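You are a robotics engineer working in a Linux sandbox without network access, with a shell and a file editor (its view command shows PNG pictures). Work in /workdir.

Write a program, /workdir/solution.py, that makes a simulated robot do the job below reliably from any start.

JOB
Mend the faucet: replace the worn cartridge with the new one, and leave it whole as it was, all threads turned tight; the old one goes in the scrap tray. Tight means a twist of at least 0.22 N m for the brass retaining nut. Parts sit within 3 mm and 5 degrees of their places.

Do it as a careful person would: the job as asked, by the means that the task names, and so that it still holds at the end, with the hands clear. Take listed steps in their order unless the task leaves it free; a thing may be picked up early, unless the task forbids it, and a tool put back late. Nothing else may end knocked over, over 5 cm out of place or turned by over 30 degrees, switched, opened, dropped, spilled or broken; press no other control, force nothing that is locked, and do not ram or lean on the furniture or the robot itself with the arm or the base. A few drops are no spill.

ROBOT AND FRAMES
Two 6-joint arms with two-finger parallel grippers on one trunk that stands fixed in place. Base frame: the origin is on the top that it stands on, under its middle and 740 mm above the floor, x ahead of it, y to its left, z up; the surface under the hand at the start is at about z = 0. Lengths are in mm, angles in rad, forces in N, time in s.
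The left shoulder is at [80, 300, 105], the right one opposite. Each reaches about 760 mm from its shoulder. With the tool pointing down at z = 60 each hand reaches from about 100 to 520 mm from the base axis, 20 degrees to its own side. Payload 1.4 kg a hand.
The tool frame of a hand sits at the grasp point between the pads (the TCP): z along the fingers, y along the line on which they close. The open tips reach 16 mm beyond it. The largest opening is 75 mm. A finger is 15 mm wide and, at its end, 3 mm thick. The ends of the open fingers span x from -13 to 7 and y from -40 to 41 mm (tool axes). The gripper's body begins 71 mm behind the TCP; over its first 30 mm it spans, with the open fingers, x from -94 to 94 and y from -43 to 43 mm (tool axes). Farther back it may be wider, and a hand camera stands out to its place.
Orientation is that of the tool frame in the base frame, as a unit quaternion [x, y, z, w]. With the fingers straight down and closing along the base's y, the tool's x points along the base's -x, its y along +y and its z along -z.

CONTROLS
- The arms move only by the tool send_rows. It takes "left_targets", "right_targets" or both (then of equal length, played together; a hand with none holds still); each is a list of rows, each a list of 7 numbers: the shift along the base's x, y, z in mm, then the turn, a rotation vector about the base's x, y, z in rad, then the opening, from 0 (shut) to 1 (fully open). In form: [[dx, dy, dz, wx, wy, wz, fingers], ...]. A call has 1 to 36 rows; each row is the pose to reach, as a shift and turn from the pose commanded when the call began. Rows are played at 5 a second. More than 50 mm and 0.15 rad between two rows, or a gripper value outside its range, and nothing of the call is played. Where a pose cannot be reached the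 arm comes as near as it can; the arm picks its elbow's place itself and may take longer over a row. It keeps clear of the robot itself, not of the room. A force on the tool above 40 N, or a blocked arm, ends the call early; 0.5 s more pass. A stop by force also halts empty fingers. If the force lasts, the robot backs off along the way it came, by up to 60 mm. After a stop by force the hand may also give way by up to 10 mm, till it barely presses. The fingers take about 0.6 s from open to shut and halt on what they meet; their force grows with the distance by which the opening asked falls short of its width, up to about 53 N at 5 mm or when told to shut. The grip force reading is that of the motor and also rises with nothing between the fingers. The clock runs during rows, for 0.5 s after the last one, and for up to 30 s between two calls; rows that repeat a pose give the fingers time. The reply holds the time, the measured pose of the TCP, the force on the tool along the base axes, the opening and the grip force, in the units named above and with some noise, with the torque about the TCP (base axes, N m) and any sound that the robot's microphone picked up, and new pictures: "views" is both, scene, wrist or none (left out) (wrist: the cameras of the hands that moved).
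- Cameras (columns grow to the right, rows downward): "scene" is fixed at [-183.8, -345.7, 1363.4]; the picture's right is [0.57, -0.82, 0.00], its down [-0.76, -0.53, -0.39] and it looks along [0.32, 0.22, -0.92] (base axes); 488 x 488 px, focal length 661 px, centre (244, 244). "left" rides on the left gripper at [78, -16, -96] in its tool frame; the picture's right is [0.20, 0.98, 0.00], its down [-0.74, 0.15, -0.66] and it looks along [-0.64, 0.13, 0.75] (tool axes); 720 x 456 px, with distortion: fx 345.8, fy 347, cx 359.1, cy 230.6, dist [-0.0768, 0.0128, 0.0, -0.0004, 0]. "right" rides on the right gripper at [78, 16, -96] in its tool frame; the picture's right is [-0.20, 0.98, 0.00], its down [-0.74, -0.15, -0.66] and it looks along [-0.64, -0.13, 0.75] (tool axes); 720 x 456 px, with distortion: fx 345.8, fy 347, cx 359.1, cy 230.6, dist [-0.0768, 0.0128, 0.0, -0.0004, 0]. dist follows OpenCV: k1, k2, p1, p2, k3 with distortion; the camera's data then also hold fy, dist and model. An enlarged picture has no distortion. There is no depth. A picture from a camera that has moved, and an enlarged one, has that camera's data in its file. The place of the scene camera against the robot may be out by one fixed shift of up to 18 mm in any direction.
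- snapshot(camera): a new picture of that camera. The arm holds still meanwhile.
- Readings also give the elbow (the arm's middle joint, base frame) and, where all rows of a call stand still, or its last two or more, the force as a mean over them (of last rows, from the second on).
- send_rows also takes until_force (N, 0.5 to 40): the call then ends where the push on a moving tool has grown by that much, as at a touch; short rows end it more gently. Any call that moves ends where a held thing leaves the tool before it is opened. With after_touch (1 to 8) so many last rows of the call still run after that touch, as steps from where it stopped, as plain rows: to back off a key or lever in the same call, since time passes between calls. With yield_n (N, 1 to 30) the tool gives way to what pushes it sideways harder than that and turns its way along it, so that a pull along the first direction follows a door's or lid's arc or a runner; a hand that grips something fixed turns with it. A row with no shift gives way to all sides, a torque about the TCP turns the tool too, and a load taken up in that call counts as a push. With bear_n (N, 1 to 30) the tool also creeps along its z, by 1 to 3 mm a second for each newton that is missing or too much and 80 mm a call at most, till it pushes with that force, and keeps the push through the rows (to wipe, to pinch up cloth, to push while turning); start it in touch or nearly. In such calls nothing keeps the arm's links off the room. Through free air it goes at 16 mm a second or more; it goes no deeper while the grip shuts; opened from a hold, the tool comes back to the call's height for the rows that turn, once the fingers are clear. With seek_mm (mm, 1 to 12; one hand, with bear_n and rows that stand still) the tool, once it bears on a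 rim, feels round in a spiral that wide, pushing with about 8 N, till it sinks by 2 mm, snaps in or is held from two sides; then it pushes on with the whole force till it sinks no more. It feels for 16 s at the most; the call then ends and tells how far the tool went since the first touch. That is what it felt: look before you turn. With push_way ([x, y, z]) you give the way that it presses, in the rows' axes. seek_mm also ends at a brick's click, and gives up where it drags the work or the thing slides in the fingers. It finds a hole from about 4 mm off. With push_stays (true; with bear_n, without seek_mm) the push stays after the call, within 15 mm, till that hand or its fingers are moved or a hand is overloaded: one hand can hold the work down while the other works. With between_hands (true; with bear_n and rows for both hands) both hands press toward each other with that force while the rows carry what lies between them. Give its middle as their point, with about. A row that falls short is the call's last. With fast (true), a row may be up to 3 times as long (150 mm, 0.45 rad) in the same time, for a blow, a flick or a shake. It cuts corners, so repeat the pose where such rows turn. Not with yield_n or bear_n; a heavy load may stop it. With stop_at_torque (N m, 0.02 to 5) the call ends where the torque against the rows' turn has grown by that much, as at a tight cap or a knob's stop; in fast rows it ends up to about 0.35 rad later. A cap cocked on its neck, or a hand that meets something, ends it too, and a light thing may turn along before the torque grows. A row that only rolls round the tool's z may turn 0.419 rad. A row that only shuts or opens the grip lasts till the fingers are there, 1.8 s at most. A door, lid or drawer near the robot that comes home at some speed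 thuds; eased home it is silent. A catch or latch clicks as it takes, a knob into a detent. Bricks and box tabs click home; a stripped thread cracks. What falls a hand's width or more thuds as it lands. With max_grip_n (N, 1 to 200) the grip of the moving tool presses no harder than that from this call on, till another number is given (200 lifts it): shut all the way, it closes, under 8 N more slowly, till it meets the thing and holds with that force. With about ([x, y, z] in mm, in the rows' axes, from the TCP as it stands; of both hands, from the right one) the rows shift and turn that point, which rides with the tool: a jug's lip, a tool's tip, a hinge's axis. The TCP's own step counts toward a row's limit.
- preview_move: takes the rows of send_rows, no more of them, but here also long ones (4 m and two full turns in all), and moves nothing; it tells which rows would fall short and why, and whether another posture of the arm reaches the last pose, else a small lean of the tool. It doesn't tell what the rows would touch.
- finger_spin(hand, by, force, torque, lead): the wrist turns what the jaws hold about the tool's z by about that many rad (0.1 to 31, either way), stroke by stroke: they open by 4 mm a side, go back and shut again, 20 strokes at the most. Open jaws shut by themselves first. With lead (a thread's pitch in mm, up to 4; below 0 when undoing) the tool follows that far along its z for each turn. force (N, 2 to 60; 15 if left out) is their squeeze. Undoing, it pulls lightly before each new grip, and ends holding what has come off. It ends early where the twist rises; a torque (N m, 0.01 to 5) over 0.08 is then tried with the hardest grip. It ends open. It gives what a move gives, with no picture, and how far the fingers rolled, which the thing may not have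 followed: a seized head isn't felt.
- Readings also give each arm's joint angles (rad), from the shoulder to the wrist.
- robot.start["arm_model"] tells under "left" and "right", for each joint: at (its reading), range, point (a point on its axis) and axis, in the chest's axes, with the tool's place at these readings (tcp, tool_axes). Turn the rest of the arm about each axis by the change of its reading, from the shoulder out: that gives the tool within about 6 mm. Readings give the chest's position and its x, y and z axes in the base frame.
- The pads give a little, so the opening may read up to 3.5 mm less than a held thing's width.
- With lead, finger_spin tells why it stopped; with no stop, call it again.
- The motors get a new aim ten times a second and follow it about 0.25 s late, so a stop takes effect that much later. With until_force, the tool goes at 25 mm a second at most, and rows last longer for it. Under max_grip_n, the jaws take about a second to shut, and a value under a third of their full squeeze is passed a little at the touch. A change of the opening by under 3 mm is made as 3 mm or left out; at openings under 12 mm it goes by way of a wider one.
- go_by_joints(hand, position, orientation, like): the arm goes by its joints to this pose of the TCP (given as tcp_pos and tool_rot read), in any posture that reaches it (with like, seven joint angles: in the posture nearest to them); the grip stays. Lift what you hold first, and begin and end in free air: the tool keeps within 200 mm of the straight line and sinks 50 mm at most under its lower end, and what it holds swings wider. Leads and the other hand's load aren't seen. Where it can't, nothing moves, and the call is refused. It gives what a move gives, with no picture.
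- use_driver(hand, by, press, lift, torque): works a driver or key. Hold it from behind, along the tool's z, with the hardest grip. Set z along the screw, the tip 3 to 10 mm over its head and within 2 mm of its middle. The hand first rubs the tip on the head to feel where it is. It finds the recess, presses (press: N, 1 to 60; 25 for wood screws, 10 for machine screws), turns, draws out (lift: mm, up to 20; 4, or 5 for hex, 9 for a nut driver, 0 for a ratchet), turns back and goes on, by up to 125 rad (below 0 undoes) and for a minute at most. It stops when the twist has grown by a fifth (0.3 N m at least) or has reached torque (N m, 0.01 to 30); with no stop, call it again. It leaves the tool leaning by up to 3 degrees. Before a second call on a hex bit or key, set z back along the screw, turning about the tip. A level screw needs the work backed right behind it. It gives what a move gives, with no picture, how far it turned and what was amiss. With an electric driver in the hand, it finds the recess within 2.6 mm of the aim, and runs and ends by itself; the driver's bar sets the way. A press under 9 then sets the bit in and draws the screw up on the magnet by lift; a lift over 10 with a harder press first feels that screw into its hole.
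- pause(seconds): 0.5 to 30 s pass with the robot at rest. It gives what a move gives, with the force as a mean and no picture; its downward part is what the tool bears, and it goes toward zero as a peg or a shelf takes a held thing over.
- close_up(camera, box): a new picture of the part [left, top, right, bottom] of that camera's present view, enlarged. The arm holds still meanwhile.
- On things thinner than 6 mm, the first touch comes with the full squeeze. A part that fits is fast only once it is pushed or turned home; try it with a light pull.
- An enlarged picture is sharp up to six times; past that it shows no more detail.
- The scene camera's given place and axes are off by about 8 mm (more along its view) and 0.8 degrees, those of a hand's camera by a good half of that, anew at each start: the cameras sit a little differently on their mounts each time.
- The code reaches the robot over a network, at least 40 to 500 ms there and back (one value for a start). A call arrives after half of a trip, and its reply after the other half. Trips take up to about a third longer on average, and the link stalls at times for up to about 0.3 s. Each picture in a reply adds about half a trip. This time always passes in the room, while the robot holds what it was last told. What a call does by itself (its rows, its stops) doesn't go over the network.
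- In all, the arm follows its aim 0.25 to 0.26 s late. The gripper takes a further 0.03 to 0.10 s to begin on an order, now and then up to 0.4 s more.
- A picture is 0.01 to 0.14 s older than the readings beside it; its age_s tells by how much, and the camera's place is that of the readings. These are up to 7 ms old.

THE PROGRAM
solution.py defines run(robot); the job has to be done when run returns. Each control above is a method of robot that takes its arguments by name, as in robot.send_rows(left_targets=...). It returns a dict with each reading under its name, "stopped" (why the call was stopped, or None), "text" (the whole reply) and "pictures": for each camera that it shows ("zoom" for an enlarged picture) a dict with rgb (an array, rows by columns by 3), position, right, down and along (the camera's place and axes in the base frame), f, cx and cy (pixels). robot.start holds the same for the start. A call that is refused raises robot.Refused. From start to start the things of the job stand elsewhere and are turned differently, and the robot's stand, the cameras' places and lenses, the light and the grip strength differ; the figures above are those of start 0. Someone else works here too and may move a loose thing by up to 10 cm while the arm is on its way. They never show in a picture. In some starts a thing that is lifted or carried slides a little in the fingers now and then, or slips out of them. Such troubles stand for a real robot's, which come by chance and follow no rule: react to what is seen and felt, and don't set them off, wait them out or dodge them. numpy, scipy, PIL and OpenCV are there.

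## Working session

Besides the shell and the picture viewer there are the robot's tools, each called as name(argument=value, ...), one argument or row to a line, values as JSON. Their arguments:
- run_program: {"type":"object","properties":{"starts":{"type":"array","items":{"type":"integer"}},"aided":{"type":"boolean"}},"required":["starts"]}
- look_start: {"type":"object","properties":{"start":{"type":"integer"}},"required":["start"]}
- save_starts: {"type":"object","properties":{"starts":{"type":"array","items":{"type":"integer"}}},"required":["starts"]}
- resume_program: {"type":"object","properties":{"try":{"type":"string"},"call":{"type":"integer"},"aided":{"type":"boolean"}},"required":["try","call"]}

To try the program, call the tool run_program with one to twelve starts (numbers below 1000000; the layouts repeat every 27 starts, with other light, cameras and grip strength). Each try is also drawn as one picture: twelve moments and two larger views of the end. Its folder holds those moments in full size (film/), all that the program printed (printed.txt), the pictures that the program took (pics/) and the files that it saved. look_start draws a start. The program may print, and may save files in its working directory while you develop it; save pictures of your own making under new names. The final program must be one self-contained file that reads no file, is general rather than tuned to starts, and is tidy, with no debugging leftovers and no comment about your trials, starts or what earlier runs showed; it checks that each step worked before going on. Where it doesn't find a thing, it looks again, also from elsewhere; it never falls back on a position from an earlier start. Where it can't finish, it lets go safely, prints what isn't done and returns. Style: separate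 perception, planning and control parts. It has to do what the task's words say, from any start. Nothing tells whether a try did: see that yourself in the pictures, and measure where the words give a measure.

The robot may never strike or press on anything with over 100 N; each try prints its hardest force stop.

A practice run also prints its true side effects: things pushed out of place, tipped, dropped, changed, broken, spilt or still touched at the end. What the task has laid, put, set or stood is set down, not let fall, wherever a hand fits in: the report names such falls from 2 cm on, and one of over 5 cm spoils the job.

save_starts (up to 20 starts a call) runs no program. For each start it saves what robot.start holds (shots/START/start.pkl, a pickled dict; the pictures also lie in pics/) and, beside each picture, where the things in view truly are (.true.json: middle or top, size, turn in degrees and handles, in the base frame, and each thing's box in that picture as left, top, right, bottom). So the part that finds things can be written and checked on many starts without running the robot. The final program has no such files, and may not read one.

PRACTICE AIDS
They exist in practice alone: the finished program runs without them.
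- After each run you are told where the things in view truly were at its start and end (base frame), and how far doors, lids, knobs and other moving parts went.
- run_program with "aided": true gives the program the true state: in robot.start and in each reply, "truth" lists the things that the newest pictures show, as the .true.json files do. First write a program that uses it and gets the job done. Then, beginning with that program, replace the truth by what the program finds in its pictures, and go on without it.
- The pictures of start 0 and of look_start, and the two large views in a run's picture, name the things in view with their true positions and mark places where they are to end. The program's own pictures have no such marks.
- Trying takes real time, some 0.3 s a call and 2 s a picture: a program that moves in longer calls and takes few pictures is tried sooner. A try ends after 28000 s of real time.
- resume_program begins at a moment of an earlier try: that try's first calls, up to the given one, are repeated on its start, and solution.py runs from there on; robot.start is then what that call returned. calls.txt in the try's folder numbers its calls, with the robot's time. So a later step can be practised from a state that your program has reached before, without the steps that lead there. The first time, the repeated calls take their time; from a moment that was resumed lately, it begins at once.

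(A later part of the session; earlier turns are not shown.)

run_program(
  starts=[55,57,60,62,74,64,66,68,70,72,76,78],
  aided=true,
)

```text
start 55: the program ran to its end; ended at 833 s after 412 calls; force stops 0; side effects: faucet worn was dropped, not set down; picture: runs/042_start55/film.png
truly, at the start (base frame, mm): old kitchen faucet middle [229.0, 94.0, 64.0], turned -138.0 degrees; new cartridge middle [336.0, -241.0, 38.0], turned 95.0 degrees; chrome dome middle [148.0, 76.0, 129.0], turned -138.0 degrees; faucet lever middle [126.0, 101.0, 155.0], turned -138.0 degrees; faucet scrap top [344.0, 377.0, 4.0], turned -103.0 degrees; scrap tray middle [344.0, 377.0, 15.0], turned -103.0 degrees; spare part board middle [268.0, -138.0, 8.0], turned -87.0 degrees; leaflet middle [554.0, 85.0, 133.0], turned -91.0 degrees; work light cord middle [819.0, -236.0, 52.0]
truly, at the end (base frame, mm): old kitchen faucet middle [229.0, 95.0, 64.0], turned -138.0 degrees; chrome dome middle [148.0, 76.0, 129.0], turned -139.0 degrees; faucet lever middle [126.0, 101.0, 155.0], turned -138.0 degrees; worn cartridge middle [335.0, 332.0, 38.0], turned -67.0 degrees; faucet scrap top [344.0, 374.0, 4.0], turned -103.0 degrees; scrap tray middle [344.0, 374.0, 15.0], turned -103.0 degrees; spare part board middle [268.0, -138.0, 8.0], turned -87.0 degrees
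10/10 troubles 1 tests 1 bugs 0 t=833 real 3049

start 57: the program ran to its end; ended at 1070 s after 568 calls; force stops 0; side effects: faucet worn was dropped, not set down; picture: runs/042_start57/film.png
truly, at the start (base frame, mm): old kitchen faucet middle [302.0, -64.0, 64.0], turned -113.0 degrees; new cartridge middle [387.0, -229.0, 17.0], turned -4.0 degrees; chrome dome middle [237.0, -115.0, 129.0], turned -113.0 degrees; faucet lever middle [206.0, -102.0, 155.0], turned -113.0 degrees; faucet scrap top [339.0, 250.0, 4.0], turned -81.0 degrees; scrap tray middle [339.0, 250.0, 15.0], turned -81.0 degrees; spare part board middle [326.0, -325.0, 8.0], turned -110.0 degrees; leaflet middle [551.0, -83.0, 133.0], turned -90.0 degrees; work light cord middle [819.0, -436.0, 52.0]
truly, at the end (base frame, mm): old kitchen faucet middle [302.0, -64.0, 64.0], turned -113.0 degrees; chrome dome middle [237.0, -115.0, 129.0], turned -116.0 degrees; faucet lever middle [206.0, -102.0, 155.0], turned -113.0 degrees; worn cartridge middle [343.0, 249.0, 42.0], turned 147.0 degrees; faucet scrap top [339.0, 247.0, 4.0], turned -81.0 degrees; spare part board middle [326.0, -325.0, 8.0], turned -110.0 degrees; scrap tray middle [339.0, 247.0, 15.0], turned -81.0 degrees; leaflet middle [551.0, -83.0, 133.0], turned -90.0 degrees
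10/10 troubles 1 tests 1 bugs 0 t=1070 real 3844

start 60: the program ran to its end; ended at 3272 s after 1857 calls; force stops 0; side effects: none; picture: runs/042_start60/film.png
truly, at the start (base frame, mm): old kitchen faucet middle [223.0, -13.0, 64.0], turned -115.0 degrees; new cartridge middle [266.0, -473.0, 17.0], turned 12.0 degrees; chrome dome middle [156.0, -62.0, 129.0], turned -115.0 degrees; faucet lever middle [126.0, -47.0, 155.0], turned -115.0 degrees; faucet scrap top [251.0, 237.0, 4.0], turned -64.0 degrees; leaflet middle [497.0, -223.0, 133.0], turned -92.0 degrees; scrap tray middle [251.0, 237.0, 15.0], turned -64.0 degrees; spare part board middle [263.0, -369.0, 8.0], turned -78.0 degrees; work light cord middle [769.0, -486.0, 52.0]
truly, at the end (base frame, mm): old kitchen faucet middle [223.0, -13.0, 64.0], turned -115.0 degrees; new cartridge middle [300.0, -240.0, 38.0], turned -123.0 degrees; brass retaining nut middle [349.0, -486.0, 11.0], turned 60.0 degrees; chrome dome middle [334.0, -163.0, 14.0], turned -150.0 degrees; faucet lever middle [214.0, -527.0, 9.0], turned 60.0 degrees; worn cartridge middle [271.0, 391.0, 17.0], turned -75.0 degrees; faucet scrap top [251.0, 236.0, 4.0], turned -64.0 degrees; spare part board middle [255.0, -369.0, 8.0], turned -78.0 degrees; scrap tray middle [251.0, 236.0, 15.0], turned -64.0 degrees; leaflet middle [497.0, -223.0, 133.0], turned -92.0 degrees
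4/10 troubles 10 tests 1 bugs 0 t=3271 real 8639

start 62: the program ran to its end; ended at 974 s after 491 calls; force stops 0; side effects: faucet worn was dropped, not set down; picture: runs/042_start62/film.png
truly, at the start (base frame, mm): old kitchen faucet middle [280.0, 68.0, 64.0], turned -128.0 degrees; new cartridge middle [273.0, -197.0, 38.0], turned -149.0 degrees; chrome dome middle [204.0, 36.0, 129.0], turned -128.0 degrees; faucet lever middle [178.0, 57.0, 155.0], turned -128.0 degrees; faucet scrap top [316.0, 354.0, 4.0], turned -104.0 degrees; spare part board middle [349.0, -323.0, 8.0], turned -80.0 degrees; scrap tray middle [316.0, 354.0, 15.0], turned -104.0 degrees; leaflet middle [554.0, -19.0, 133.0], turned -89.0 degrees; work light cord middle [819.0, -386.0, 52.0]
truly, at the end (base frame, mm): old kitchen faucet middle [280.0, 68.0, 64.0], turned -128.0 degrees; chrome dome middle [204.0, 36.0, 129.0], turned -127.0 degrees; faucet lever middle [177.0, 57.0, 155.0], turned -128.0 degrees; worn cartridge middle [315.0, 349.0, 42.0], turned 13.0 degrees; faucet scrap top [316.0, 352.0, 4.0], turned -104.0 degrees; scrap tray middle [316.0, 352.0, 15.0], turned -104.0 degrees; spare part board middle [349.0, -323.0, 8.0], turned -80.0 degrees
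10/10 troubles 1 tests 1 bugs 0 t=973 real 3434

start 74: the program ran to its end; ended at 923 s after 486 calls; force stops 0; side effects: none; picture: runs/042_start74/film.png
truly, at the start (base frame, mm): old kitchen faucet middle [231.0, -10.0, 64.0], turned -65.0 degrees; new cartridge middle [310.0, -289.0, 17.0], turned 180.0 degrees; chrome dome middle [226.0, -93.0, 129.0], turned -65.0 degrees; faucet lever middle [195.0, -107.0, 155.0], turned -65.0 degrees; faucet scrap top [319.0, 285.0, 4.0], turned -98.0 degrees; scrap tray middle [319.0, 285.0, 15.0], turned -98.0 degrees; spare part board middle [334.0, -398.0, 8.0], turned -93.0 degrees; leaflet middle [542.0, 15.0, 133.0], turned -86.0 degrees; work light cord middle [819.0, -436.0, 52.0]
truly, at the end (base frame, mm): old kitchen faucet middle [231.0, -10.0, 64.0], turned -65.0 degrees; chrome dome middle [226.0, -93.0, 129.0], turned -64.0 degrees; faucet lever middle [195.0, -107.0, 155.0], turned -65.0 degrees; worn cartridge middle [314.0, 276.0, 42.0], turned -10.0 degrees; faucet scrap top [319.0, 285.0, 4.0], turned -98.0 degrees; spare part board middle [334.0, -398.0, 8.0], turned -93.0 degrees; scrap tray middle [319.0, 285.0, 15.0], turned -98.0 degrees
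10/10 troubles 1 tests 1 bugs 0 t=922 real 3350

start 64: the program ran to its end; ended at 1306 s after 674 calls; force stops 0; side effects: none; picture: runs/042_start64/film.png
truly, at the start (base frame, mm): old kitchen faucet middle [279.0, -68.0, 64.0], turned -46.0 degrees; new cartridge middle [365.0, -317.0, 17.0], turned -78.0 degrees; chrome dome middle [300.0, -148.0, 129.0], turned -46.0 degrees; faucet lever middle [276.0, -171.0, 155.0], turned -46.0 degrees; scrap tray middle [340.0, 228.0, 15.0], turned -105.0 degrees; spare part board middle [260.0, -312.0, 8.0], turned -88.0 degrees; leaflet middle [547.0, 48.0, 133.0], turned -92.0 degrees; work light cord middle [819.0, -386.0, 52.0]
truly, at the end (base frame, mm): old kitchen faucet middle [279.0, -68.0, 64.0], turned -46.0 degrees; chrome dome middle [300.0, -148.0, 129.0], turned 136.0 degrees; faucet lever middle [276.0, -171.0, 155.0], turned -46.0 degrees; worn cartridge middle [338.0, 223.0, 42.0], turned 2.0 degrees; spare part board middle [260.0, -312.0, 8.0], turned -88.0 degrees; scrap tray middle [340.0, 228.0, 15.0], turned -105.0 degrees
10/10 troubles 5 tests 0 bugs 0 t=1306 real 4426

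start 66: the program ran to its end; ended at 994 s after 590 calls; force stops 0; side effects: none; picture: runs/042_start66/film.png
truly, at the start (base frame, mm): old kitchen faucet middle [245.0, 38.0, 64.0], turned -72.0 degrees; new cartridge middle [385.0, -207.0, 38.0], turned 110.0 degrees; chrome dome middle [229.0, -44.0, 129.0], turned -72.0 degrees; faucet lever middle [198.0, -54.0, 155.0], turned -72.0 degrees; faucet scrap top [277.0, 324.0, 4.0], turned -81.0 degrees; scrap tray middle [277.0, 324.0, 15.0], turned -81.0 degrees; spare part board middle [282.0, -188.0, 8.0], turned -112.0 degrees; leaflet middle [552.0, 70.0, 133.0], turned -89.0 degrees; work light cord middle [819.0, -336.0, 52.0]
truly, at the end (base frame, mm): old kitchen faucet middle [245.0, 38.0, 64.0], turned -72.0 degrees; chrome dome middle [229.0, -44.0, 129.0], turned 100.0 degrees; faucet lever middle [197.0, -54.0, 155.0], turned -72.0 degrees; worn cartridge middle [272.0, 314.0, 42.0], turned -5.0 degrees; faucet scrap top [277.0, 324.0, 4.0], turned -81.0 degrees; scrap tray middle [277.0, 324.0, 15.0], turned -81.0 degrees; spare part board middle [280.0, -196.0, 8.0], turned -113.0 degrees
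10/10 troubles 10 tests 1 bugs 0 t=994 real 3636

start 68: the program ran to its end; ended at 2202 s after 1054 calls; force stops 0; side effects: none; picture: runs/042_start68/film.png
truly, at the start (base frame, mm): old kitchen faucet middle [262.0, 90.0, 64.0], turned -77.0 degrees; new cartridge middle [323.0, -329.0, 17.0], turned -169.0 degrees; chrome dome middle [239.0, 11.0, 129.0], turned -77.0 degrees; faucet lever middle [206.0, 4.0, 155.0], turned -77.0 degrees; faucet scrap top [349.0, 313.0, 4.0], turned -95.0 degrees; scrap tray middle [349.0, 313.0, 15.0], turned -95.0 degrees; spare part board middle [293.0, -214.0, 8.0], turned -98.0 degrees; leaflet middle [544.0, 69.0, 133.0], turned -91.0 degrees; work light cord middle [819.0, -336.0, 52.0]
truly, at the end (base frame, mm): old kitchen faucet middle [262.0, 90.0, 64.0], turned -77.0 degrees; chrome dome middle [238.0, 11.0, 129.0], turned -89.0 degrees; faucet lever middle [206.0, 3.0, 155.0], turned -77.0 degrees; worn cartridge middle [347.0, 305.0, 42.0], turned -4.0 degrees; faucet scrap top [352.0, 313.0, 4.0], turned -94.0 degrees; scrap tray middle [352.0, 313.0, 15.0], turned -94.0 degrees; spare part board middle [293.0, -214.0, 8.0], turned -98.0 degrees
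10/10 troubles 7 tests 1 bugs 0 t=2202 real 6323

start 70: the program ran to its end; ended at 744 s after 462 calls; force stops 0; side effects: none; picture: runs/042_start70/film.png
truly, at the start (base frame, mm): old kitchen faucet middle [217.0, 37.0, 64.0], turned -94.0 degrees; new cartridge middle [264.0, -145.0, 38.0], turned 135.0 degrees; chrome dome middle [172.0, -33.0, 129.0], turned -94.0 degrees; faucet lever middle [138.0, -30.0, 155.0], turned -94.0 degrees; spare part board middle [342.0, -240.0, 8.0], turned -89.0 degrees; scrap tray middle [314.0, 350.0, 15.0], turned -102.0 degrees; leaflet middle [550.0, 52.0, 133.0], turned -92.0 degrees; work light cord middle [819.0, -336.0, 52.0]
truly, at the end (base frame, mm): old kitchen faucet middle [217.0, 37.0, 64.0], turned -94.0 degrees; chrome dome middle [172.0, -33.0, 129.0], turned -95.0 degrees; faucet lever middle [138.0, -30.0, 155.0], turned -94.0 degrees; worn cartridge middle [311.0, 342.0, 42.0], turned -10.0 degrees; faucet scrap top [314.0, 350.0, 4.0], turned -102.0 degrees; scrap tray middle [314.0, 350.0, 15.0], turned -102.0 degrees; spare part board middle [334.0, -233.0, 8.0], turned -91.0 degrees
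10/10 troubles 2 tests 1 bugs 0 t=744 real 2932

start 72: the program ran to its end; ended at 880 s after 508 calls; force stops 0; side effects: faucet worn was dropped, not set down; picture: runs/042_start72/film.png
truly, at the start (base frame, mm): old kitchen faucet middle [213.0, 73.0, 64.0], turned -141.0 degrees; new cartridge middle [321.0, -342.0, 38.0], turned -115.0 degrees; chrome dome middle [132.0, 59.0, 129.0], turned -141.0 degrees; faucet lever middle [111.0, 85.0, 155.0], turned -141.0 degrees; faucet scrap top [334.0, 329.0, 4.0], turned -68.0 degrees; scrap tray middle [334.0, 329.0, 15.0], turned -68.0 degrees; spare part board middle [266.0, -227.0, 8.0], turned -63.0 degrees; leaflet middle [489.0, 16.0, 133.0], turned -88.0 degrees; work light cord middle [769.0, -386.0, 52.0]
truly, at the end (base frame, mm): old kitchen faucet middle [213.0, 73.0, 64.0], turned -141.0 degrees; chrome dome middle [132.0, 59.0, 129.0], turned -144.0 degrees; faucet lever middle [110.0, 85.0, 155.0], turned -141.0 degrees; worn cartridge middle [299.0, 284.0, 28.0], turned -28.0 degrees; faucet scrap top [334.0, 327.0, 4.0], turned -67.0 degrees; scrap tray middle [334.0, 327.0, 15.0], turned -67.0 degrees; spare part board middle [266.0, -227.0, 8.0], turned -63.0 degrees
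10/10 troubles 2 tests 1 bugs 0 t=880 real 3250

start 76: the program ran to its end; ended at 745 s after 463 calls; force stops 0; side effects: none; picture: runs/042_start76/film.png
truly, at the start (base frame, mm): old kitchen faucet middle [208.0, 65.0, 64.0], turned -49.0 degrees; new cartridge middle [321.0, -239.0, 38.0], turned -116.0 degrees; chrome dome middle [225.0, -16.0, 129.0], turned -49.0 degrees; faucet lever middle [200.0, -38.0, 155.0], turned -49.0 degrees; faucet scrap top [329.0, 415.0, 4.0], turned -75.0 degrees; scrap tray middle [329.0, 415.0, 15.0], turned -75.0 degrees; spare part board middle [266.0, -153.0, 8.0], turned -90.0 degrees; leaflet middle [554.0, 115.0, 133.0], turned -89.0 degrees; work light cord middle [819.0, -236.0, 52.0]
truly, at the end (base frame, mm): old kitchen faucet middle [208.0, 65.0, 64.0], turned -49.0 degrees; chrome dome middle [225.0, -16.0, 129.0], turned -48.0 degrees; faucet lever middle [200.0, -38.0, 155.0], turned -49.0 degrees; worn cartridge middle [328.0, 408.0, 42.0], turned 42.0 degrees; faucet scrap top [329.0, 415.0, 4.0], turned -75.0 degrees; scrap tray middle [329.0, 415.0, 15.0], turned -75.0 degrees; spare part board middle [266.0, -153.0, 8.0], turned -90.0 degrees; leaflet middle [554.0, 115.0, 133.0], turned -89.0 degrees
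10/10 troubles 1 tests 1 bugs 0 t=745 real 3007

start 78: the program ran to its end; ended at 775 s after 469 calls; force stops 0; side effects: none; picture: runs/042_start78/film.png
truly, at the start (base frame, mm): old kitchen faucet middle [222.0, -89.0, 64.0], turned -90.0 degrees; new cartridge middle [368.0, -309.0, 38.0], turned 40.0 degrees; chrome dome middle [182.0, -162.0, 129.0], turned -90.0 degrees; faucet lever middle [148.0, -162.0, 155.0], turned -90.0 degrees; faucet scrap top [298.0, 219.0, 4.0], turned -51.0 degrees; scrap tray middle [298.0, 219.0, 15.0], turned -51.0 degrees; spare part board middle [258.0, -385.0, 8.0], turned -101.0 degrees; leaflet middle [543.0, -64.0, 133.0], turned -89.0 degrees
truly, at the end (base frame, mm): old kitchen faucet middle [222.0, -89.0, 64.0], turned -90.0 degrees; faucet lever middle [148.0, -162.0, 155.0], turned -90.0 degrees; worn cartridge middle [295.0, 226.0, 42.0], turned -179.0 degrees; faucet scrap top [298.0, 219.0, 4.0], turned -51.0 degrees; spare part board middle [258.0, -385.0, 8.0], turned -101.0 degrees; scrap tray middle [298.0, 219.0, 15.0], turned -51.0 degrees
10/10 troubles 1 tests 1 bugs 0 t=775 real 2940
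```

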